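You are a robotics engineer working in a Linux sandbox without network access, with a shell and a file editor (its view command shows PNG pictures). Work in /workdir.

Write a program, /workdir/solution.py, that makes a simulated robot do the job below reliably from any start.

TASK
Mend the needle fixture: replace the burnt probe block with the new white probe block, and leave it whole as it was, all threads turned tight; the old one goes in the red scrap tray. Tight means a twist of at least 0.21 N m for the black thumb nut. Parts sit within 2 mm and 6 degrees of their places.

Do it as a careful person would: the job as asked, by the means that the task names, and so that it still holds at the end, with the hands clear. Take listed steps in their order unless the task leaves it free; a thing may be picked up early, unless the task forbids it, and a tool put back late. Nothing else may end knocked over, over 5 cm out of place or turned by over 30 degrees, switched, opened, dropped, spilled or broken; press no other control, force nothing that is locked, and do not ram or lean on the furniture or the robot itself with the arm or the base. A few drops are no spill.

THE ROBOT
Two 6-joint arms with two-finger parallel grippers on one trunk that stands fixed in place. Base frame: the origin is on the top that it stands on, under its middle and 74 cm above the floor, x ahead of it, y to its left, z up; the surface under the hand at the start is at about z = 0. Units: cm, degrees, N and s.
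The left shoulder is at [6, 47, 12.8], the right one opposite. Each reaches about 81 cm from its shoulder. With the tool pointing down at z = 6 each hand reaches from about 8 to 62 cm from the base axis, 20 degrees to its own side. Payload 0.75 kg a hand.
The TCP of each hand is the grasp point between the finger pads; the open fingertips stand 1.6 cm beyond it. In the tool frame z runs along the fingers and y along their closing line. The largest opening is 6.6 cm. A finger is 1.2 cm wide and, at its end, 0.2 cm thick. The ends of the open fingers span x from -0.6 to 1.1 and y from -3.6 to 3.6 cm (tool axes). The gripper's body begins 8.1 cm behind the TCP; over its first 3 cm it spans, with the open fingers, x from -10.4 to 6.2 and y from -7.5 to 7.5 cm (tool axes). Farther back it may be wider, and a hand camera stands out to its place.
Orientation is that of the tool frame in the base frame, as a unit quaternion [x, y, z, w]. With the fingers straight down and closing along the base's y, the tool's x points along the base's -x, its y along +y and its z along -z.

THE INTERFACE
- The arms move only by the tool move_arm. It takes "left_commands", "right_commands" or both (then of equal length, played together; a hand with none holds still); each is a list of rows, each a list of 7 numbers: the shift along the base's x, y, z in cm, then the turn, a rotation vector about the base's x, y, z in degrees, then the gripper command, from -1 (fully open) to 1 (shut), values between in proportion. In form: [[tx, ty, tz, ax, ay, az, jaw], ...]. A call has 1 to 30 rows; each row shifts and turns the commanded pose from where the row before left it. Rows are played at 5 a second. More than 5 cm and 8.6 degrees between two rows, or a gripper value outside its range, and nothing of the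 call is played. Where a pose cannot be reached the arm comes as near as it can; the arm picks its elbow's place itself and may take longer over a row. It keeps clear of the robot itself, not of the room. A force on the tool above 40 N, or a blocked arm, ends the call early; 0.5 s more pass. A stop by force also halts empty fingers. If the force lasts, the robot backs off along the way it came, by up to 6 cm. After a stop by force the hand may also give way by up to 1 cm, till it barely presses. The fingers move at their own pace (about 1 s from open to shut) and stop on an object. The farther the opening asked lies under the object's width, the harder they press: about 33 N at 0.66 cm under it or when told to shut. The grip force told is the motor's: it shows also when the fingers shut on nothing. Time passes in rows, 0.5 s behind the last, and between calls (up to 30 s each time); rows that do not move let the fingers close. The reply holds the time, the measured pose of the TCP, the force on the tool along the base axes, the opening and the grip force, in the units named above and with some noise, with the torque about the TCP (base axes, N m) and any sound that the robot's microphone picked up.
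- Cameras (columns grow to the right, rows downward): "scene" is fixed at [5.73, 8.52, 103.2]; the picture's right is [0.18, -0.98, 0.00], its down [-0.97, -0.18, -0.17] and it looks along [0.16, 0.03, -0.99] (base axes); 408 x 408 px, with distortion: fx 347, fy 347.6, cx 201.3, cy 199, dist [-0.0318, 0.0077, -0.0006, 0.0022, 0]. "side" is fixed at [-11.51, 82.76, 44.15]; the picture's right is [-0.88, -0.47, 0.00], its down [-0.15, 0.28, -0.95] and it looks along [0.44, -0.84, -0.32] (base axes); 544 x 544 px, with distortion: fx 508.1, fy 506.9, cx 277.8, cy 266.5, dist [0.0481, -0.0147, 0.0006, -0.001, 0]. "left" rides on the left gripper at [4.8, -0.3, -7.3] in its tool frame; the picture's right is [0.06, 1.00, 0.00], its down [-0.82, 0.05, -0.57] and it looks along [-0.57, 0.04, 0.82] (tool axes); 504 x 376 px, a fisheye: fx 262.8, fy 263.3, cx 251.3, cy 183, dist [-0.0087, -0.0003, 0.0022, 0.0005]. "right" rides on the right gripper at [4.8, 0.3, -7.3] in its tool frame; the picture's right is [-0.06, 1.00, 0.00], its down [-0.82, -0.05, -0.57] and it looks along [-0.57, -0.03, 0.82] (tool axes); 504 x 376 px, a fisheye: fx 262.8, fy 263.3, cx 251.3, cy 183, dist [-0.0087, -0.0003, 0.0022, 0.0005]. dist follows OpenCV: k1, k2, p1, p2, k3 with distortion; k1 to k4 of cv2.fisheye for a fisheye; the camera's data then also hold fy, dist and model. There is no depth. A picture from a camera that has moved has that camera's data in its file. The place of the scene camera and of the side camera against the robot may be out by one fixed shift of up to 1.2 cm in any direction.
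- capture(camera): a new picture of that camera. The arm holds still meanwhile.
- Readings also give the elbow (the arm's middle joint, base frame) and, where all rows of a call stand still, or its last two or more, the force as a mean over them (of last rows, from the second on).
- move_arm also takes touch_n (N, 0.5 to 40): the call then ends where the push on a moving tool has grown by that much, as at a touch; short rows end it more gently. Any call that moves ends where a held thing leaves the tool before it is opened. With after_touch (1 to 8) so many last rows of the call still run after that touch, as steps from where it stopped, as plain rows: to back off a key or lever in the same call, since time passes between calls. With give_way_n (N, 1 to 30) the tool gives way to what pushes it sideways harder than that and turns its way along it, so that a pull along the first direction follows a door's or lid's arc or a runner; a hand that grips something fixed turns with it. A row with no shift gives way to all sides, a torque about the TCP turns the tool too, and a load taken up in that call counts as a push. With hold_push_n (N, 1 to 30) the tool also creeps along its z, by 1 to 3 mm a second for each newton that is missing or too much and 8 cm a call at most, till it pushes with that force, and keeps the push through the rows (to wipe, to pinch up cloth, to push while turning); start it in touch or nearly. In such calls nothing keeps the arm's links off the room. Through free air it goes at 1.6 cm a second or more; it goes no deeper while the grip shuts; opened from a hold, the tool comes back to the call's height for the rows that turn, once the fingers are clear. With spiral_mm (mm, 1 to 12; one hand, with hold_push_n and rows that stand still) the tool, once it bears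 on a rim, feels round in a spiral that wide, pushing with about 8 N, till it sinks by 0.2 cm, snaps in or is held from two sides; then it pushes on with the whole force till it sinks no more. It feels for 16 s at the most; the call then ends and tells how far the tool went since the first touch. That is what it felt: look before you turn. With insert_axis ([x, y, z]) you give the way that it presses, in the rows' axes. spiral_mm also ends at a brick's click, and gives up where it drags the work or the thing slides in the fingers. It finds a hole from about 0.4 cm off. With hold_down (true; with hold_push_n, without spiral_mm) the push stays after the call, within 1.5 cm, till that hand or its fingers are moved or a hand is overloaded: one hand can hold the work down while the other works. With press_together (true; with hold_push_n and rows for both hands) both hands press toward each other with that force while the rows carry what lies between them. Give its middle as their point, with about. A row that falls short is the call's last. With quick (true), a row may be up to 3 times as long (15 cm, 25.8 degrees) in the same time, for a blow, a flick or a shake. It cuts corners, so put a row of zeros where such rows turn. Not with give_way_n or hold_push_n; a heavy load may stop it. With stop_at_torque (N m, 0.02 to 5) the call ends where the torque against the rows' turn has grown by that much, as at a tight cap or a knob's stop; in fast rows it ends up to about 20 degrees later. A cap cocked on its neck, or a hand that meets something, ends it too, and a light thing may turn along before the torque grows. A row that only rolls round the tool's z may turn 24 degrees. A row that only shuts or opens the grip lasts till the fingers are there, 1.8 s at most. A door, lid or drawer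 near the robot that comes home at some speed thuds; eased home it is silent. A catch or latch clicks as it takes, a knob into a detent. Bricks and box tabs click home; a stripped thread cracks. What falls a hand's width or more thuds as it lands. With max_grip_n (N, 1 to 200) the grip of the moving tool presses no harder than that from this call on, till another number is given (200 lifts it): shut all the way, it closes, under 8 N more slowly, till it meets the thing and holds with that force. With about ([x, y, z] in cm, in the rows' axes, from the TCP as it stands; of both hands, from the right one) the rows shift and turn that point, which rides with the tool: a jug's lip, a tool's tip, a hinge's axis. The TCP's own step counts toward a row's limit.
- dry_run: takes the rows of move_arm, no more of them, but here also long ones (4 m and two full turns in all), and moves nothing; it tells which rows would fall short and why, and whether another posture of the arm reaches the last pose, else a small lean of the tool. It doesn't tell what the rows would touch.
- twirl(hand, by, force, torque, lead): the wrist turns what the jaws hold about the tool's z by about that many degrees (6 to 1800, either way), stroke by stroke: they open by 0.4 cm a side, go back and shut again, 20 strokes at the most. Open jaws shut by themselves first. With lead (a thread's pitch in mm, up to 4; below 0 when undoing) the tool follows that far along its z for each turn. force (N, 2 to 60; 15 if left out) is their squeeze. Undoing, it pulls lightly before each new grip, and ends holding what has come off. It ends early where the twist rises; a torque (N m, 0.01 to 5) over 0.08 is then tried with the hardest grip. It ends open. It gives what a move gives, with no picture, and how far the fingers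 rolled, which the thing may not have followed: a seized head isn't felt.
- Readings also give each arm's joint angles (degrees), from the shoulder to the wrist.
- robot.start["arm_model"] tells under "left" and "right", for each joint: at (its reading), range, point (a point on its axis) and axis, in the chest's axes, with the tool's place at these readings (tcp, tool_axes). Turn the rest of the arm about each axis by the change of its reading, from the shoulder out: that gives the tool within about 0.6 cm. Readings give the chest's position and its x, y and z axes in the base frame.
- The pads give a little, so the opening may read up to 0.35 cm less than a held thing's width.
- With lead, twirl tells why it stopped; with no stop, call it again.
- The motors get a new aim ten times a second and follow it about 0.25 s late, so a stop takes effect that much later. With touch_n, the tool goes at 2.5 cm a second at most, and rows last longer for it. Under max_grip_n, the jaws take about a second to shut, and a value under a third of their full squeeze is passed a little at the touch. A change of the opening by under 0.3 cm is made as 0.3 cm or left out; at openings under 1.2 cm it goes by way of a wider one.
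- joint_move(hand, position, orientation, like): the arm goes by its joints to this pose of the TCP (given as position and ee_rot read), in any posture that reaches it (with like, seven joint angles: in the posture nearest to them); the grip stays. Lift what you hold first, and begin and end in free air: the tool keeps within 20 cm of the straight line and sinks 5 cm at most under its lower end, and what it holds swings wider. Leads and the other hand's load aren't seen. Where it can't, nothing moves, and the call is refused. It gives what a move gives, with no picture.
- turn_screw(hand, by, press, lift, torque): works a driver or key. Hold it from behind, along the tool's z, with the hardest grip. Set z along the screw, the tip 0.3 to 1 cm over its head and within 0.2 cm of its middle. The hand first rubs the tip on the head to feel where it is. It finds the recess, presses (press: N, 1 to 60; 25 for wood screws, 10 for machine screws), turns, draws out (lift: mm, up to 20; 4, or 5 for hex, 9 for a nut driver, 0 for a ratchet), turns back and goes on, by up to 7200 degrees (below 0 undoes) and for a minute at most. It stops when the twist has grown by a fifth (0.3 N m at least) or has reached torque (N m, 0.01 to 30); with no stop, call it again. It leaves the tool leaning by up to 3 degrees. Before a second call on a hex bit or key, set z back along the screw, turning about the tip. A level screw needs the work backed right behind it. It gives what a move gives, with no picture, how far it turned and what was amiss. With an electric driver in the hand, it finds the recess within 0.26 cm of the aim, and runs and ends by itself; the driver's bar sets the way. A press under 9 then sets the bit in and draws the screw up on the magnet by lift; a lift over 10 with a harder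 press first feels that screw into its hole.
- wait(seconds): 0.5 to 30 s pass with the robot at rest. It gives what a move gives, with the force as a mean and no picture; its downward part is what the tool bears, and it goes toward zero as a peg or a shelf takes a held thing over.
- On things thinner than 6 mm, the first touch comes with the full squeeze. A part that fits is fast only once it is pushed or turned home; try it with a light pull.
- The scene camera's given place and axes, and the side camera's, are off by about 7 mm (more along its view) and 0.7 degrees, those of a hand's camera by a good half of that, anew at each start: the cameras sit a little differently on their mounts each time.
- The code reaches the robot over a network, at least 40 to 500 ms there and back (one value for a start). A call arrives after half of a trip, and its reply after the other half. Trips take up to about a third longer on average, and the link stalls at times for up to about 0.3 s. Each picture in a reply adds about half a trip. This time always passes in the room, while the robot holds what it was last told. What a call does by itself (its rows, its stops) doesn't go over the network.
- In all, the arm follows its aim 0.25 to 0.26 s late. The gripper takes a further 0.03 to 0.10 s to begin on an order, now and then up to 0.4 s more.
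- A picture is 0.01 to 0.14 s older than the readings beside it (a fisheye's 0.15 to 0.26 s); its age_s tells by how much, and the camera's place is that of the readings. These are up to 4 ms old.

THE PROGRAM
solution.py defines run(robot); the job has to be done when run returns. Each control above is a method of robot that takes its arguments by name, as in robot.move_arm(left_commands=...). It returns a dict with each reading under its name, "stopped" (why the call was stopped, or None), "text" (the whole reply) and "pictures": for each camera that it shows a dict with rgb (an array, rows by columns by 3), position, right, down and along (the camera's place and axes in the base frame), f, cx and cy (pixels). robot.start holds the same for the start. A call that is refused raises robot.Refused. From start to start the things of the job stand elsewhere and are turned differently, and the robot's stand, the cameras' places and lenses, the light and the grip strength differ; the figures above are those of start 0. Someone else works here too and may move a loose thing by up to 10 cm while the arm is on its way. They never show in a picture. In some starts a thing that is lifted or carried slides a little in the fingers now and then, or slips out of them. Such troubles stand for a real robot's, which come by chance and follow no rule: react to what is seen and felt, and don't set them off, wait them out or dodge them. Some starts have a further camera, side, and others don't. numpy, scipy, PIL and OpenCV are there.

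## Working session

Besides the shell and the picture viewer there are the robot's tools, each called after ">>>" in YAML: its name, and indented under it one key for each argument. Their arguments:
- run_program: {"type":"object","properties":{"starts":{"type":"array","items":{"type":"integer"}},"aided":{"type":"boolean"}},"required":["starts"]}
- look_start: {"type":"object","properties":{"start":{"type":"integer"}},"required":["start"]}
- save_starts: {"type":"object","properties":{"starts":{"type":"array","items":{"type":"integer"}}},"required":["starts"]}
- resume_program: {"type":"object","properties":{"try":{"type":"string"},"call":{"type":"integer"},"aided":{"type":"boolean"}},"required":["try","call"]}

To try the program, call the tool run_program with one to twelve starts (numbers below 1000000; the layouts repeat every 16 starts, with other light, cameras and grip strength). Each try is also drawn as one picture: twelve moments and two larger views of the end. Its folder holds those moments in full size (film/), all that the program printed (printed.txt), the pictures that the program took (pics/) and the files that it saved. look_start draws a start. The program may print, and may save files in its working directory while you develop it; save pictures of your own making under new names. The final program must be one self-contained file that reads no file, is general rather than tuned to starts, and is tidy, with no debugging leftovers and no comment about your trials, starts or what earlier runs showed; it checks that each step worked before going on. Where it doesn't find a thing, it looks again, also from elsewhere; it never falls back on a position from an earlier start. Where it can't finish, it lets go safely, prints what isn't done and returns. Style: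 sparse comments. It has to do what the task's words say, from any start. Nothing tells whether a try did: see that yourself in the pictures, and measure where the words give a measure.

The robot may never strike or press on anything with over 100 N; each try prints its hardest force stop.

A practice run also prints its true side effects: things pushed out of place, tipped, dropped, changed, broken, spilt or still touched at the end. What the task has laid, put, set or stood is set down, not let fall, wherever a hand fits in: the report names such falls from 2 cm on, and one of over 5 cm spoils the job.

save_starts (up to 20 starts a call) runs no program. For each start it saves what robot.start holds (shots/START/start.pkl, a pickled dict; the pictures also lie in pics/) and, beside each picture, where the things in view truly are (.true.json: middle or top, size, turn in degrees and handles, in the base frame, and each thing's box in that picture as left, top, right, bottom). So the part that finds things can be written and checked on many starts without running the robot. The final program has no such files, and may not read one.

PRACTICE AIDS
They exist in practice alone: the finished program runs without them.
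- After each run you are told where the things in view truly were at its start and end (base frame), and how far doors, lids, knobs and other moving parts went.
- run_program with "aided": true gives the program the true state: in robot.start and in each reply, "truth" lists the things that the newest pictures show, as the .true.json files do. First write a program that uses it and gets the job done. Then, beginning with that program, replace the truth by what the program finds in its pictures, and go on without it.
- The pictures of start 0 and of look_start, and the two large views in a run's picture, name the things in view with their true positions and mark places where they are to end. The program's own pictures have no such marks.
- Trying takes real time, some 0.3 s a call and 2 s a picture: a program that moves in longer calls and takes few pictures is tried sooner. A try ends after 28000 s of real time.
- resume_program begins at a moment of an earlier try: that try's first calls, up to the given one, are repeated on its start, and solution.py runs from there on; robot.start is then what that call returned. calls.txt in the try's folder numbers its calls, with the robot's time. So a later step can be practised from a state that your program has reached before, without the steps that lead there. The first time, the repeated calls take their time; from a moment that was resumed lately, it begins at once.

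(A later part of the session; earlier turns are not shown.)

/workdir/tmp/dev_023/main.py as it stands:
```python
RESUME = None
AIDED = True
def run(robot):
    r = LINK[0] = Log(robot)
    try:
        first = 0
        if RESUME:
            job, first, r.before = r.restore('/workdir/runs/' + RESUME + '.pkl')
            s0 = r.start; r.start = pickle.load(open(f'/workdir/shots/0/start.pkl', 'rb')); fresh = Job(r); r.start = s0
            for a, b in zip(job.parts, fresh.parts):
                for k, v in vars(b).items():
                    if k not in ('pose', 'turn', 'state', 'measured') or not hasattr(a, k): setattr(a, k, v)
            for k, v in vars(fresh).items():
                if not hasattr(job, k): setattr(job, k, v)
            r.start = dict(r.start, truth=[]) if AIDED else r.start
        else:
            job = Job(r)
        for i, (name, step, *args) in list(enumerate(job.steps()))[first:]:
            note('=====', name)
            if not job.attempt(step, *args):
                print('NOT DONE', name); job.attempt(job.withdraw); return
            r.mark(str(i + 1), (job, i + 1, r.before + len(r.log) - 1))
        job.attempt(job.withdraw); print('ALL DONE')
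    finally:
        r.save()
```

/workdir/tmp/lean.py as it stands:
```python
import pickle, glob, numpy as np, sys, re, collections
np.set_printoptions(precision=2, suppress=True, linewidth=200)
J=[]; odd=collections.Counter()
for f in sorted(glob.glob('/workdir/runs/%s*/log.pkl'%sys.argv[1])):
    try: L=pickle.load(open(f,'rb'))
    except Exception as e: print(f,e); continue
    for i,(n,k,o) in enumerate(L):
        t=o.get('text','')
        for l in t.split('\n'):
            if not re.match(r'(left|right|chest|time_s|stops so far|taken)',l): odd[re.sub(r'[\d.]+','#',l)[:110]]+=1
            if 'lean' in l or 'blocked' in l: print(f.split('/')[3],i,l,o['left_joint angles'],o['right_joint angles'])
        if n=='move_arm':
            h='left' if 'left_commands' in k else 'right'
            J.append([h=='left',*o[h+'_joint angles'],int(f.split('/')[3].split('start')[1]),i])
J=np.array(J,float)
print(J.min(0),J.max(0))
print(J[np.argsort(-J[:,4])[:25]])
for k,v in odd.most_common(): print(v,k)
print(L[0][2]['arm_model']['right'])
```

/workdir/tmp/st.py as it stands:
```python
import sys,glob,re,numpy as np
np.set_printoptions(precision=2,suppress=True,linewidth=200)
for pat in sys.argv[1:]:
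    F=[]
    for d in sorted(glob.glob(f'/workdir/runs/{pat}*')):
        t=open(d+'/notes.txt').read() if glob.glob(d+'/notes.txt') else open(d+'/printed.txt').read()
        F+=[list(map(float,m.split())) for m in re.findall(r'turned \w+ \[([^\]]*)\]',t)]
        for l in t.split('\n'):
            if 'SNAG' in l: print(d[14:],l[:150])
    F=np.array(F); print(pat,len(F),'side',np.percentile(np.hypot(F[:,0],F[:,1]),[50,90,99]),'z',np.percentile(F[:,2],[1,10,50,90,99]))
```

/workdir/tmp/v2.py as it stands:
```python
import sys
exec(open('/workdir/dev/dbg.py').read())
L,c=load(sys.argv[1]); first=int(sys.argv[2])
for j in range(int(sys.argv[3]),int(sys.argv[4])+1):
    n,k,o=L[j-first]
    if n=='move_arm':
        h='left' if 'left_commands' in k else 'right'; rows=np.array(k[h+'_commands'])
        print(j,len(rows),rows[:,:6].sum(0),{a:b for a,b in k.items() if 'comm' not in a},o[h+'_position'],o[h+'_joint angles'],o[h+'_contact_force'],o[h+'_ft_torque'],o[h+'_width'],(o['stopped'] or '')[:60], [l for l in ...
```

```bash
cd /workdir && python3 tmp/lean.py 025 | grep -E "leant|blocked"; grep -E "spot|plate [0-9]|SNAG" runs/025_start88/notes.txt | head -9 | cut -c1-170; for s in 87 91 92; do echo == $s; grep -B7 -A7 SNAG runs/025_start$s/notes.txt | cut -c1-200 | sed 's/needl[^ ]* [^ ]* [^ ]* //'; done
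```

```text
[70 155] spot thumb nut 1.62 [ 30.    35.     0.   108.63   0.  ]
[134 287] spot thumb nut 2.37 [22.   21.    0.   74.89  0.  ]
[159 328] spot guide plate 4.32 [   4.     20.      0.   -103.01    0.  ]
[167 343] plate 206 0.92 [   4.04   20.09   -0.03 -102.97    0.25]
[218 424] plate 195 0.89 [   4.09   20.1     0.06 -103.04    0.31]
[222 430] plate 114 0.88 [   0.31   24.27   -0.21 -108.1     0.5 ]
[222 430] SNAG the guide plate is out of reach
[226 441] SNAG the guide plate is out of reach
[229 444] SNAG the guide plate is out of reach
== 87
[156 289] centre [-0.11 -0.04  0.12 -0.06 -0.24  0.15] [0.14 1.27 0.2  0.11 0.07 0.12]
[157 293] turned False [-1.3 -0.7  0.6] 0.00 2.90 -159.29
[158 295] lift 0.81 [-0.8 -0.6 -3.2]
[159 296] lift 1.70 [-0.2 -0.2 -3.1]
[160 296] held 47 0.82 [-0.03  0.01  0.3   0.   -0.    0.  ]
[160 296] spot thumb nut 1.82 [  26.    -16.      0.   -166.16    0.  ]
[162 300] held 48 0.87 [-0.03  0.02  0.3   0.   -0.    0.  ]
[163 302] SNAG stopped in row 3 (right hand): the held thing left the tool; the commanded pose is now the measured one
      truth white[24.9, -4.8, 2.1]-165/0 green[36.2, 2.4, 4.3]-85/0 black[32.4, 23.6, 0.8]-109/0 black[26.3, -16.8, 0.8]-102/0 burnt[36.2, 2.4, 3.9]-85/0
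[168 311] small thumb nut 68 1.00 [  26.62  -16.85   -0.27 -166.1     0.03]
MARK 4 call 168
[168 311] ===== lift the plate off
[172 320] see 197 1.00 [ 0.01  0.03 -0.01 -0.17  0.06  0.  ] [ 35.81   2.86   0.01 -85.66   0.16] [0.02 0.01 0.02]
[174 322] see 173 0.99 [ 0.04 -0.06  0.01 -0.12  0.12  0.01] [ 35.79   2.9   -0.01 -85.7    0.15] [0.02 0.01 0.01]
[178 326] see 170 1.00 [ 0.01 -0.02 -0.   -0.1   0.18 -0.  ] [ 35.8    2.88   0.   -85.69   0.19] [0.02 0.01 0.01]
== 91
[10 29] see 604 0.94 [ 0.81 -0.02  0.09  0.06  3.05  0.03] [  33.13   22.37    0.02 -115.94    0.1 ] [0.01 0.01 0.02]
[12 33] see 386 0.90 [-0.24 -0.18 -0.11  0.04 -0.01 -0.08] [  33.23   22.58    0.05 -117.22    0.01] [0.01 0.02 0.02]
[12 33] survey [  33.23   22.58    0.05 -117.22    0.01] [ 31.48   0.83   0.   168.     0.  ] [23.75 -9.    0.    0.    0.  ] [-1.02 -0.67  0.  ]
MARK 1 call 12
[12 33] ===== find the white block
[16 41] small white block 107 0.96 [23.15 -8.51 -0.07 -1.92  0.06]
[19 45] small white block 22 0.21 [23.61 -8.17  0.03 -4.49  0.07]
[19 45] SNAG the white block is not where it was
      truth white[16.5, -2.7, 2.1]5/0 green[33.4, 22.5, 4.3]-120/0 black[37.9, 30.1, 6.4]-120/0 black[29.0, 14.9, 6.4]-120/0 burnt[33.4, 22.5, 3.9]-120/0
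[23 52] small white block 108 0.95 [16.09 -2.71 -0.12  6.57  0.52]
MARK 2 call 23
[23 52] ===== undo a nut
[27 63] see 313 0.83 [-0.32  0.36  0.01  0.42  0.02  0.01] [  33.27   22.4     0.04 -118.86    0.27] [0.01 0.01 0.02]
[29 65] see 335 0.83 [-0.14  0.02  0.03  0.46 -0.03 -0.08] [  33.21   22.5     0.03 -118.97    0.34] [0.01 0.01 0.02]
[30 65] see 345 0.86 [-0.1   0.    0.01  0.4  -0.02 -0.06] [  33.18   22.54    0.04 -119.05    0.32] [0.01 0.01 0.02]
--
[195 376] held 64 0.89 [-0.05 -0.01  0.03  0.   -0.   -0.01]
[197 380] held 69 0.95 [ 0.01  0.01 -0.03  0.   -0.   -0.05]
[197 380] tray 101 0.94 [ 31.23   1.26  -0.26 170.72   0.23] [0.01 0.03]
[199 383] held 74 0.99 [ 0.01  0.01 -0.03  0.01  0.   -0.07]
[199 383] tray 78 0.82 [ 31.23   1.29  -0.25 170.71   0.24] [0.02 0.03]
[201 387] sink 0 1.48 [ 0.1  -0.19  1.86 -0.66 -0.29  0.26] [-0.3 -0.4  1.9]
[202 388] sink 1 1.41 [ 0.06 -0.08  1.64 -0.5  -0.3   0.27] [-1.   1.4 -0.1]
[202 388] SNAG the burnt block did not reach the floor of the tray
      truth white[16.5, -2.7, 2.1]5/0 green[5.7, 19.3, 1.3]-105/0 black[17.3, 22.2, 0.8]-64/0 black[13.3, 13.3, 0.8]-50/0 burnt[31.3, 1.2, 3.9]-100/1
[205 391] held 70 0.95 [ 0.01  0.01 -0.04  0.01  0.   -0.1 ]
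[207 393] held 67 0.93 [ 0.01  0.01 -0.04  0.01  0.   -0.12]
[207 393] tray 106 0.97 [ 31.25   1.24  -0.24 170.88   0.27] [0.01 0.03]
[209 396] held 72 0.97 [ 0.01  0.01 -0.03  0.01  0.01 -0.14]
[209 396] tray 94 0.94 [ 31.23   1.28  -0.27 170.77   0.07] [0.01 0.03]
[211 400] sink 0 1.09 [-0.09  0.24  0.76  0.64  0.17 -0.19] [-3.1  5.6 -0.1]
== 92
[398 718] centre [ 0.08 -0.17  0.04 -0.16  0.11  0.13] [0.14 1.51 0.5  0.14 0.34 0.08]
[399 722] turned True [-4.6  3.6  2.9] -0.15 2.58 -104.95
[400 723] turned False [-0.9 -2.   2.6] 0.15 2.58 -108.50
[401 725] turned False [ 0.9 -2.2  2.5] 0.20 2.56 -113.34
[402 726] turned False [ 3.7 -5.4  0.3] 0.28 2.51 -117.92
[403 728] turned False [ 2.8 -7.  -0.2] 0.28 2.47 -122.82
[404 729] turned False [-0.4 -3.1 -0.2] 0.31 2.41 -127.71
[404 729] SNAG the fingers missed the nut
      truth white[37.2, 10.8, 3.9]99/0 green[37.2, 10.7, 4.3]-82/0 black[35.9, 19.4, 6.4]82/0 black[38.5, 2.0, 6.4]-92/0 burnt[19.4, 12.5, 2.5]-121/0
[411 741] see 251 1.00 [-0.03  0.02 -0.04 -0.11 -0.17 -0.  ] [ 37.2   10.8    0.06 -81.53   0.2 ] [0.01 0.01 0.02]
[413 746] see 214 1.00 [-0.02  0.04  0.02 -0.14 -0.18 -0.09] [ 37.21  10.76  -0.   -81.45   0.22] [0.01 0.01 0.02]
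[414 746] see 214 1.00 [-0.01  0.02  0.04 -0.16 -0.18 -0.05] [ 37.21  10.76  -0.02 -81.45   0.23] [0.01 0.01 0.02]
[414 746] seated 53 0.93 [-0.02  0.02 -0.03  0.   -0.   -0.  ]
[418 753] centre [-0.09  0.17 -0.49  1.02  0.64 -1.18] [0.16 1.64 0.36 0.19 0.27 0.3 ]
[419 755] turned True [ 1.3 -2.8  6.7] -0.19 2.79 66.40
```

```bash
cd /workdir && grep -h "turned" runs/02[35]*/notes.txt | sed 's/.*\] //' | awk '$1>0.25{print int($2*20)/20}' | sort | uniq -c; sed -n '/^\[385 /,/^\[399 /p' runs/025_start92/notes.txt | cut -c1-160 | sed 's/needl.*green/green/'; sed -n '/^\[418 /,$p' runs/025_start92/notes.txt | cut -c1-160| sed 's/needl.*green/green/'; python3 tmp/v2.py 025_start92 0 395 404; python3 tmp/st.py 025
```

```text
      1 2.4
      1 2.45
      1 2.5
     14 2.75
     69 2.8
     36 2.85
[418 753] centre [-0.09  0.17 -0.49  1.02  0.64 -1.18] [0.16 1.64 0.36 0.19 0.27 0.3 ]
[419 755] turned True [ 1.3 -2.8  6.7] -0.19 2.79 66.40
[420 756] turned False [ 0.6 -0.9  1.9] 0.31 2.79 63.99
[421 757] turned False [-3.5  5.2 -0.3] 0.36 2.79 59.18
[422 759] turned False [-3.4  5.1 -0.7] 0.35 2.79 54.26
[423 760] turned False [-4.7  4.   1.1] 0.37 2.79 49.26
      truth green[37.1, 10.7, 4.3]-82/0 black[35.9, 19.5, 6.4]82/0 black[38.4, 2.1, 6.4]-108/0 burnt[19.4
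[427 766] see 282 0.97 [-0.03  0.01  0.03 -0.04 -0.14 -0.  ] [ 37.19  10.75  -0.02 -82.06   0.15] [0.01 0.01 0.02]
[427 766] seated 63 0.93 [-0.    0.    0.05 -0.    0.   -0.  ]
MARK 10 call 427
395 14 [  0.     0.     0.    -3.83   2.38 319.12] {} [39.05, 2.11, 8.7] [53.3, 47.3, 0.0, 43.0, 0.8, 90.7, 160.1] [2.9, -4.1, 1.3] [0.04, -0.01, 0.01] 4.12  []
397 3 [ 0.1  -0.24  1.02 -2.1  -1.36 -0.9 ] {} [39.19, 1.99, 8.29] [53.3, 47.0, 0.0, 44.3, 0.9, 88.9, 160.2] [5.3, -8.1, 0.0] [0.1, 0.01, 0.03] 4.12  []
398 1 [ 0.06 -0.08 -1.2   0.81  0.6   0.  ] {} [39.21, 1.91, 8.11] [53.2, 46.9, 0.0, 44.7, 1.0, 88.3, 160.2] [1.9, -2.1, -0.3] [0.04, 0.01, -0.01] 4.12  []
399 15 [   0.      0.      0.      7.98   -9.62 -318.86] {'max_grip_n': 25, 'stop_at_torque': 0.12} [39.58, 2.4, 8.03] [53.1, 45.5, 0.0, 47.5, -0.3, 86.1, -105.0] [-4.6, 3.6, 2.9] [-0.34, -0.02, -0.15] 2.58 stopped in row 15 (left hand): the torque grew by the amount []
400 3 [ 0.    0.    0.    0.07 -0.04 -5.  ] {'max_grip_n': 200} [39.6, 2.35, 8.03] [53.1, 45.5, 0.0, 47.5, -0.3, 86.0, -108.5] [-0.9, -2.0, 2.6] [0.22, 0.12, 0.15] 2.58  []
401 3 [ 0.    0.    0.    0.07 -0.04 -5.  ] {'max_grip_n': 200} [39.6, 2.29, 8.03] [53.1, 45.5, 0.0, 47.5, -0.2, 85.8, -113.3] [0.9, -2.2, 2.5] [0.26, 0.08, 0.2] 2.56  []
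402 3 [ 0.    0.    0.    0.07 -0.04 -5.  ] {'max_grip_n': 200} [39.69, 2.24, 8.04] [53.1, 45.5, 0.0, 47.5, -0.3, 85.5, -118.0] [3.7, -5.4, 0.3] [0.22, -0.03, 0.28] 2.51  []
403 3 [ 0.    0.    0.    0.07 -0.04 -5.  ] {'max_grip_n': 200} [39.67, 2.18, 8.02] [53.1, 45.5, 0.0, 47.5, -0.1, 85.5, -122.9] [2.8, -7.0, -0.2] [0.13, -0.01, 0.28] 2.47  []
404 3 [ 0.    0.    0.    0.07 -0.04 -5.  ] {'max_grip_n': 200} [39.61, 2.11, 8.03] [53.1, 45.5, 0.0, 47.5, 0.2, 85.5, -127.8] [-0.4, -3.1, -0.2] [0.02, -0.08, 0.31] 2.41  []
025_start87 [163 302] SNAG stopped in row 3 (right hand): the held thing left the tool; the commanded pose is now the measured one
025_start88 [222 430] SNAG the guide plate is out of reach
025_start88 [226 441] SNAG the guide plate is out of reach
025_start88 [229 444] SNAG the guide plate is out of reach
025_start88 [232 447] SNAG the guide plate is out of reach
025_start88 [235 451] SNAG the guide plate is out of reach
025_start88 [238 454] SNAG the guide plate is out of reach
025_start91 [19 45] SNAG the white block is not where it was
025_start91 [202 388] SNAG the burnt block did not reach the floor of the tray
025_start92 [404 729] SNAG the fingers missed the nut
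025 434 side [2.01 4.47 7.44] z [-8.57 -3.27  0.2   3.9   7.97]
```

```bash
cd /workdir; cat mk.sh; wc -l dev/*.py solution.py; cat dev/base.py dev/kin.py dev/main.py dev/ex.py
```

```text
#!/bin/bash
cd /workdir; (echo "import cv2"; cat dev/base.py dev/kin.py dev/vis.py dev/parts.py dev/find.py dev/arm.py dev/job.py dev/ex.py dev/main.py) > solution.py
[ -n "$1" ] && sed -i "s|^RESUME = None|RESUME = '$1'|" solution.py
python3 -c "import solution" ; date
    17 dev/an1.py
   225 dev/arm.py
    32 dev/base.py
    57 dev/dbg.py
    27 dev/dims2.py
    29 dev/e1.py
    61 dev/e10.py
    58 dev/e2.py
    41 dev/e3.py
    28 dev/e4.py
    48 dev/e5.py
    24 dev/e6.py
    31 dev/e7.py
    28 dev/e8.py
    64 dev/e9.py
    19 dev/ex.py
   118 dev/find.py
    25 dev/fing.py
    71 dev/fing2.py
    44 dev/fixba.py
   875 dev/job.py
    93 dev/kin.py
    41 dev/main.py
    11 dev/off.py
   101 dev/parts.py
    31 dev/replay.py
    26 dev/rp.py
    10 dev/sub.py
    21 dev/t.py
   234 dev/vis.py
  1739 solution.py
  4229 total
import pickle, time
import numpy as np
from scipy.spatial.transform import Rotation as Rot

class Log:
    def __init__(s, robot):
        s.r = robot; s.start = robot.start; s.Refused = robot.Refused; s.log = [('start', {}, robot.start)]; s.last = robot.start
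    def __getattr__(s, name):
        def f(**k):
            try:
                out = getattr(s.r, name)(**k)
            except s.Refused as e:
                print('REFUSED', name, e); raise
            s.log.append((name, k, out))
            if 'left_position' in out: s.last = out
            return out
        return f
    def save(s):
        pickle.dump(s.log, open('log.pkl', 'wb')); open('notes.txt', 'w').write('\n'.join(NOTES) + '\n')

    def mark(s, name, state):
        import copyreg, io
        f = io.BytesIO(); p = pickle.Pickler(f); p.persistent_id = lambda o: 'link' if o is s else (o.__name__ if isinstance(o, (type, type(thing))) and globals().get(o.__name__) is o else None)
        p.dump(state); open(f'mark_{name}.pkl', 'wb').write(f.getvalue())
        say('MARK', name, 'call', s.before + len(s.log) - 1)
    def restore(s, path):
        u = pickle.Unpickler(open(path, 'rb')); u.persistent_load = lambda i: s if i == 'link' else globals()[i]
        return u.load()
    before = 0

def thing(o, name):
    return [t for t in o['truth'] if t['name'] == name and 'centre' in t]
def pose_of(R, p):
    T = np.eye(4)
    T[:3, :3], T[:3, 3] = R, p
    return T

def inv(T):
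    return pose_of(T[:3, :3].T, -T[:3, :3].T @ T[:3, 3])

def rot(v):
    return cv2.Rodrigues(np.asarray(v, float))[0]

def rotvec(R):
    return Rot.from_matrix(R).as_rotvec()

def apply(T, P):
    return np.asarray(P, float) @ T[:3, :3].T + T[:3, 3]

def gap(A, B):
    return np.r_[A[:3, 3] - B[:3, 3], rotvec(A[:3, :3] @ B[:3, :3].T)]

def flat(x, y, z, yaw):
    return pose_of(rot([0, 0, yaw]), [x, y, z])

def downward(p, yaw):
    return pose_of(rot([0, 0, yaw]) @ np.diag([-1., 1, -1]), p)

def yaw_of(T):
    return np.arctan2(T[1, 0], T[0, 0])

def heading(T):
    return np.arctan2(-T[0, 1], T[1, 1])

def wrap(a):
    return (a + np.pi) % (2 * np.pi) - np.pi

def lean(T):
    return np.degrees(np.arcsin(min(1, np.hypot(*T[:2, 2]))))

def level(T):
    return flat(*T[:2, 3], 0, yaw_of(T))

def raised(T, by):
    return flat(0, 0, by, 0) @ T

def stepped(path):
    """The poses after the first, with more put in where they lie far apart."""
    poses = []
    for A, B in zip(path, path[1:]):
        d = gap(B, A)
        n = int(np.ceil(np.linalg.norm(d * [1, 1, 1.5, 19, 19, 19]) / 3.6 - 0.02))
        poses += [pose_of(B[:3, :3], B[:3, 3] - d[:3] * k / n) for k in range(n - 1, -1, -1)]
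    return poses

class Chain:
    def __init__(self, start, hand):
        m = start['arm_model'][hand]
        keep = [i for i, a in enumerate(m['axis']) if np.any(a)]
        self.keep = keep
        chest = np.array(start['chest position'])
        self.at = np.radians(m['at'])[keep]
        self.range = np.radians(m['range'])[keep]
        self.point = np.array(m['point'])[keep] + chest
        self.axis = np.array(m['axis'])[keep]
        self.axis /= np.linalg.norm(self.axis, axis=1)[:, None]
        self.tool = pose_of(Rot.from_matrix(np.array(m['tool_axes']).T).as_matrix(), np.array(m['tcp']) + chest)

    def frames(self, q):
        T, pts, axes = np.eye(4), [], []
        for p, a, d in zip(self.point, self.axis, q - self.at):
            pts.append(apply(T, p))
            axes.append(T[:3, :3] @ a)
            R = rot(a * d)
            T = T @ pose_of(R, p - R @ p)
        return T @ self.tool, np.array(pts), np.array(axes)

    def forward(self, q):
        return self.frames(q)[0]

    def jacobian(self, q):
        T, pts, axes = self.frames(q)
        return T, np.vstack([np.cross(axes, T[:3, 3] - pts).T, axes.T])

    def solve(self, T, q):
        q = np.array(q, float)
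        for _ in range(40):
            F, J = self.jacobian(q)
            e = gap(T, F)
            if np.abs(e * [1, 1, 1, 30, 30, 30]).max() < 1e-3:
                break
            J, e = J * np.c_[[1, 1, 1, 30, 30, 30]], e * [1, 1, 1, 30, 30, 30]
            d = np.linalg.solve(J.T @ J + 0.05 * np.eye(6), J.T @ e)
            q += d * min(1, 0.4 / np.abs(d).max())
        return q
RESUME = None
AIDED = True
DROPS = False
def drops(job, r):
    rng = np.random.default_rng(int(abs(r.start['right_position'][0] * 1000 + r.start['left_position'][1] * 77777)))
    left = [2]
    plain = Job.insert
    def insert(self, part, entry, rest):
        if part is self.plate and left[0]:
            left[0] -= 1
            d = rng.uniform(-1, 1, 3) * [1.5, 6, 0.2] * (1 if left[0] else 0.2)
            self.travel(self.fixture @ flat(d[0], d[1], 0, d[2]) @ inv(self.fixture) @ self.seat_goal(part, 5))
            self.arm.grip(6.6); self.arm.grip(6.6); self.arm.move(raised(self.arm.pose, 4)); self.arm.grip(0)
            note('DROPPED', d)
            raise Snag('test drop')
        return plain(self, part, entry, rest)
    Job.insert = insert
def run(robot):
    r = LINK[0] = Log(robot)
    try:
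        first = 0
        if RESUME:
            job, first, r.before = r.restore('/workdir/runs/' + RESUME + '.pkl')
            s0 = r.start; r.start = pickle.load(open(f'/workdir/shots/0/start.pkl', 'rb')); fresh = Job(r); r.start = s0
            for a, b in zip(job.parts, fresh.parts):
                for k, v in vars(b).items():
                    if k not in ('pose', 'turn', 'state', 'measured') or not hasattr(a, k): setattr(a, k, v)
            for k, v in vars(fresh).items():
                if not hasattr(job, k): setattr(job, k, v)
            r.start = dict(r.start, truth=[]) if AIDED else r.start
        else:
            job = Job(r)
        if DROPS: drops(job, r)
        for i, (name, step, *args) in list(enumerate(job.steps()))[first:]:
            note('=====', name)
            if not job.attempt(step, *args):
                print('NOT DONE', name); job.attempt(job.withdraw); return
            r.mark(str(i + 1), (job, i + 1, r.before + len(r.log) - 1))
        job.attempt(job.withdraw); print('ALL DONE')
    finally:
        r.save()
np.set_printoptions(precision=2, suppress=True, linewidth=200)
LINK = [None]
NOTES = []
def say(*a):
    NOTES.append(' '.join(map(str, a)))
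def dg(g):
    return np.r_[g[:3], np.degrees(g[3:])]
def note(*a):
    def f(x):
        if isinstance(x, np.ndarray) and x.shape == (4, 4): return str(np.r_[x[:3, 3], np.degrees(yaw_of(x)), lean(x)])
        return f'{x:.2f}' if isinstance(x, (float, np.floating)) else str(x)
    r = LINK[0]
    say(f'[{r.before + len(r.log) - 1} {r.last["time_s"]:.0f}]', *map(f, a))
def truth(a, names=('black thumb nut', 'green guide plate', 'burnt probe block', 'white probe block', 'needle fixture')):
    if 'truth' not in a.link.start: return
    o = a.link.capture(camera=a.hand)
    say('      truth', ' '.join(f"{t['name'][:5]}{t['centre']}{t['yaw']:.0f}/{t['tilt']}" for t in o.get('truth', []) if t['name'] in names and 'centre' in t))
def MARK(job, name):
    pass
```

```bash
cd /workdir; cat dev/arm.py
```

```text
# how far each joint's command has to lead before friction lets it move
SLACK = np.radians([0.12, 0.9, 0.25, 0.12, 0.17, 0.15])
FINE = np.radians([0.05, 0.15, 0.15, 0.2, 0.2, 0.25])
OPENING = 6.6
ROLL = 160


class Snag(Exception):
    """A step went wrong and may be tried again."""


def read_pose(reply, hand):
    return pose_of(Rot.from_quat(reply[hand + '_ee_rot']).as_matrix(), reply[hand + '_position'])


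class Sight:
    """A hand camera's picture with its place and the fingers masked."""

    def __init__(self, arm):
        self.view = View(arm.link.capture(camera=arm.hand)['pictures'][arm.hand])
        self.mask = finger_mask(self.view, inv(arm.mount), arm.width)
        self.arm = arm

    @property
    def eye(self):
        return self.arm.pose @ self.arm.mount


class Arm:
    """One arm: keeps track of its commanded pose and of how far its readings lie from the truth."""

    def __init__(self, link, hand):
        self.link, self.hand = link, hand
        self.chain = Chain(link.start, hand)
        self.shoulder = self.chain.point[0, :2]
        self.side, self.sense = np.sign(self.shoulder[1]), np.sign(self.chain.axis[5, 2])
        self.bias, self.cov, self.anchor = np.zeros(6), None, None
        read = read_pose(link.start, hand)
        plumb = downward(read[:3, 3], 0)
        self.aim = self.chain.solve(pose_of(rot(0.7 * gap(plumb, read)[3:]) @ plumb[:3, :3], read[:3, 3]), self.joints)
        self.lead, self.slack, self.way = self.aim - self.joints, SLACK, np.zeros(6)
        self.doubt = np.array([np.diag(np.square([0.02, 0.35 * s])) for s in SLACK])
        self.jaw = -1.0
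        self.mount = self.given_mount = inv(read) @ View(link.start['pictures'][hand]).given
        self.held = self.in_hand = None

    @property
    def joints(self):
        seed = np.radians(self.link.last[self.hand + '_joint angles'])[self.chain.keep]
        return self.chain.solve(read_pose(self.link.last, self.hand), seed)

    @property
    def pose(self):
        return self.chain.forward(self.joints + self.bias)

    @property
    def width(self):
        return self.link.last[self.hand + '_width']

    @property
    def force(self):
        return np.array(self.link.last[self.hand + '_contact_force'])

    @property
    def twist(self):
        return self.link.last[self.hand + '_ft_torque'][2]

    @property
    def wrist(self):
        return self.sense * np.degrees(self.aim[5])

    def distance(self, p):
        return np.linalg.norm(p[..., :2] - self.shoulder, axis=-1)

    def bearing(self, p):
        return np.arctan2(p[..., 1] - self.shoulder[1], p[..., 0] - self.shoulder[0])

    def roll(self, T):
        return wrap(heading(T) - self.bearing(T[:3, 3]))

    def facing(self, p, roll=0):
        return downward(p, self.bearing(np.asarray(p)) + np.radians(roll))

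    @staticmethod
    def span(z):
        """How far from the shoulder the hand works well, pointing down at this height."""
        return np.sqrt(59.5 ** 2 - (np.minimum(z, 40) + 7.65) ** 2)

    def reaches(self, p):
        return (self.distance(p) < self.span(p[..., 2])) & (self.distance(p) > 19) & (np.abs(self.bearing(p)) < 1.75)

    def cramp(self, p):
        """By how much a place is so near that the upper arm would lean out over the side of its base."""
        aside = np.maximum(np.abs(np.sin(self.bearing(p))), 0.1)
        return np.maximum(5.8 + np.sqrt(30 ** 2 - (23.2 - np.clip(p[..., 2], 0, 40)) ** 2) - 6 / aside - self.distance(p), 0)

    def eased(self, T, most=4.0, rise=0.0):
        """The pose moved away from the shoulder, so that the upper arm stays clear of a wall beside it."""
        p = T[:3, 3]
        return flat(*(p[:2] - self.shoulder) * min(self.cramp(p + rise * Z), most) / self.distance(p), 0, 0) @ T

    def within_reach(self, T):
        T, d = T.copy(), self.distance(T[:3, 3])
        T[:2, 3] = self.shoulder + (T[:2, 3] - self.shoulder) * np.clip(d, 18, self.span(T[2, 3]) + 0.5) / d
        return T

    def send(self, rows, **options):
        """Plays rows of shift, turn and jaw; tells whether a rising twist ended them."""
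        rows = [[float(x) for x in row] for row in rows]
        for i in range(0, len(rows), 30):
            stopped = self.link.move_arm(**{self.hand + '_commands': rows[i:i + 30]}, **options)['stopped']
            if stopped:
                self.aim, self.way = self.joints, np.zeros(6)
                if 'torque grew' not in stopped:
                    raise Snag(stopped)
                return True
        return False

    def line(self, goal, step):
        """Poses from here to the goal, turning the way round that the wrist allows."""
        here = self.pose
        now = self.sense * (self.joints[5] + self.bias[5])
        spin = self.roll(goal) - now + self.bearing(goal[:3, 3]) - self.bearing(here[:3, 3])
        spin += wrap(heading(goal) - heading(here) - spin)
        tilt = rotvec(goal[:3, :3] @ (rot([0, 0, spin]) @ here[:3, :3]).T)
        shift = goal[:3, 3] - here[:3, 3]
        n = max(2, int(np.ceil(max(np.linalg.norm(shift) / step, np.degrees(abs(spin) + np.linalg.norm(tilt)) / 7.5))))
        return [pose_of(rot(tilt * s) @ rot([0, 0, spin * s]) @ here[:3, :3], here[:3, 3] + shift * s)
                for s in np.arange(1, n + 1) / n]

    def follow(self, path, free=True, width=None):
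        start = self.joints
        q, aim, way, rows = start, self.aim, self.way, [] if width is None else [self.set_jaw(width)]
        for k, T in enumerate(path):
            ahead = self.chain.solve(self.within_reach(T), q + self.bias) - self.bias
            way = np.where(np.abs(ahead - q) * len(path) > FINE, np.sign(ahead - q), way)
            q = ahead
            new = q + self.lead + (way if k else (way + self.way) / 2) * self.slack
            new = np.clip(new, *(self.chain.range.T + [[0.03], [-0.03]]))
            d = gap(self.chain.forward(new), self.chain.forward(aim))
            d[3:] = np.degrees(d[3:])
            m = int(max(np.linalg.norm(d[:3]) / 4.9, np.linalg.norm(d[3:]) / 8.5)) + 1
            rows += [[*(d / m), self.jaw]] * m
            aim = new
        self.send(rows + [[0] * 6 + [self.jaw]])
        self.aim, self.way = aim, way
        if free:
            self.adapt(np.abs(self.joints - start)[1:3].sum())

    def adapt(self, travel):
        """Kalman update, joint by joint, of the command's steady lead and of the friction's slack."""
        self.doubt += np.diag([np.radians(0.12) ** 2 + (0.012 * travel) ** 2, np.radians(0.015) ** 2])
        H = np.c_[np.ones(6), self.way]
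        PH = np.einsum('jab,jb->ja', self.doubt, H)
        K = PH / ((H * PH).sum(1) + np.radians(0.18) ** 2)[:, None]
        miss = self.aim - self.joints - self.lead - self.way * self.slack
        self.lead, self.slack = self.lead + K[:, 0] * miss, np.clip(self.slack + K[:, 1] * miss, 0.4 * SLACK, 2 * SLACK)
        self.doubt -= K[:, :, None] * PH[:, None]

    def move(self, goal, step=2.5, free=True, width=None):
        self.follow(self.line(goal, step), free, width)

    def settle(self, goal, off=0.08, rise=0.2, turn=0.8, tries=5):
        for _ in range(tries):
            e = gap(goal, self.pose)
            if np.hypot(*e[:2]) < off and abs(e[2]) < rise and np.degrees(np.linalg.norm(e[3:])) < turn:
                break
            self.move(goal, 1.2)

    def set_jaw(self, width):
        self.jaw = float(np.clip(1 - 2 * width / OPENING, -1, 1))
        return [0] * 6 + [self.jaw]

    def relax(self):
        """Takes the strain against friction off the shoulder and the elbow."""
        aim = self.aim.copy()
        aim[1:3] -= self.way[1:3] * self.slack[1:3]
        d = gap(self.chain.forward(aim), self.chain.forward(self.aim))
        self.aim, self.way = aim, self.way * [1, 0, 0, 1, 1, 1]
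        self.send([[*d[:3], *np.degrees(d[3:]), self.jaw]])

    def grip(self, width, **options):
        self.send([self.set_jaw(width)] * 2, **options)

    def stroke(self, to, width=None, step=23, **options):
        """Sets the fingers, then turns the last joint alone to an angle, anticlockwise from above."""
        angle = (to - self.wrist) * self.sense
        n = max(1, int(np.ceil(abs(angle) / step)))
        rows = [] if width is None else [self.set_jaw(width)]
        rows += [[0, 0, 0, *(self.chain.jacobian(self.aim)[1][3:, 5] * angle / n), self.jaw]] * n
        stopped = self.send(rows, **options)
        if not stopped:
            self.aim[5] += np.radians(angle)
        return stopped

    def calibrate(self, view):
        """Finds the camera's true place on the hand from the fingers' edges."""
        T0, shape = inv(self.given_mount), finger_shape(self.width)
        sigma = np.r_[[0.35] * 3, [np.radians(0.25)] * 3]
        starts = [s for dz in (-0.5, 0, 0.5) for s in best_shifts(view, shape, T0 @ flat(0, 0, dz, 0), reach=24, keep=1)]
        f = max((fit(view, shape, T0, sigma, pivot=self.given_mount[:3, 3], start=s) for s in starts), key=lambda f: f.count)
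        self.mount = inv(f.pose)
        return f

    def learn(self, seen, still):
        """Kalman update of the joint offsets from a sight of the fixture, which stands level on the table."""
        q = self.joints
        T, J = self.chain.jacobian(q + self.bias)
        fixture = T @ self.mount @ seen
        if self.cov is None:
            self.cov = np.diag(np.square(np.r_[np.zeros(6), 1.5, 1.5, np.radians(2)]))
            self.cov[:6, :6] = np.linalg.inv(np.diag(np.radians([1.5, 1.2, 1.5, 3, 3, 4]) ** -2.0) + J[:3].T @ J[:3] / 0.6 ** 2)
            self.anchor = np.array([*fixture[:2, 3], yaw_of(fixture)])
        elif not still or np.abs(gap(fixture, flat(*self.anchor[:2], 0, self.anchor[2]))[[0, 1, 5]] * [1, 1, 20]).max() > 2:
            self.cov[6:, 6:] += np.diag(np.square([3, 3, 0.2]))
            self.anchor = np.array([*fixture[:2, 3], yaw_of(fixture)])
        measured = flat(*self.anchor[:2], 0, self.anchor[2]) @ inv(seen) @ inv(self.mount)
        lever = T[:3, 3] - [*self.anchor[:2], 0]
        H = np.c_[J, -np.r_[X, 0, 0, 0], -np.r_[Y, 0, 0, 0], -np.r_[np.cross(Z, lever), Z]]
        noise = np.diag(np.square(np.r_[[0.12] * 3, np.radians([0.3] * 3)]))
        K = self.cov @ H.T @ np.linalg.inv(H @ self.cov @ H.T + noise)
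        e = gap(measured, T)
        self.cov = self.cov - K @ H @ self.cov
        self.bias, self.anchor = self.bias + (K @ e)[:6], self.anchor + (K @ e)[6:]
        return e
```

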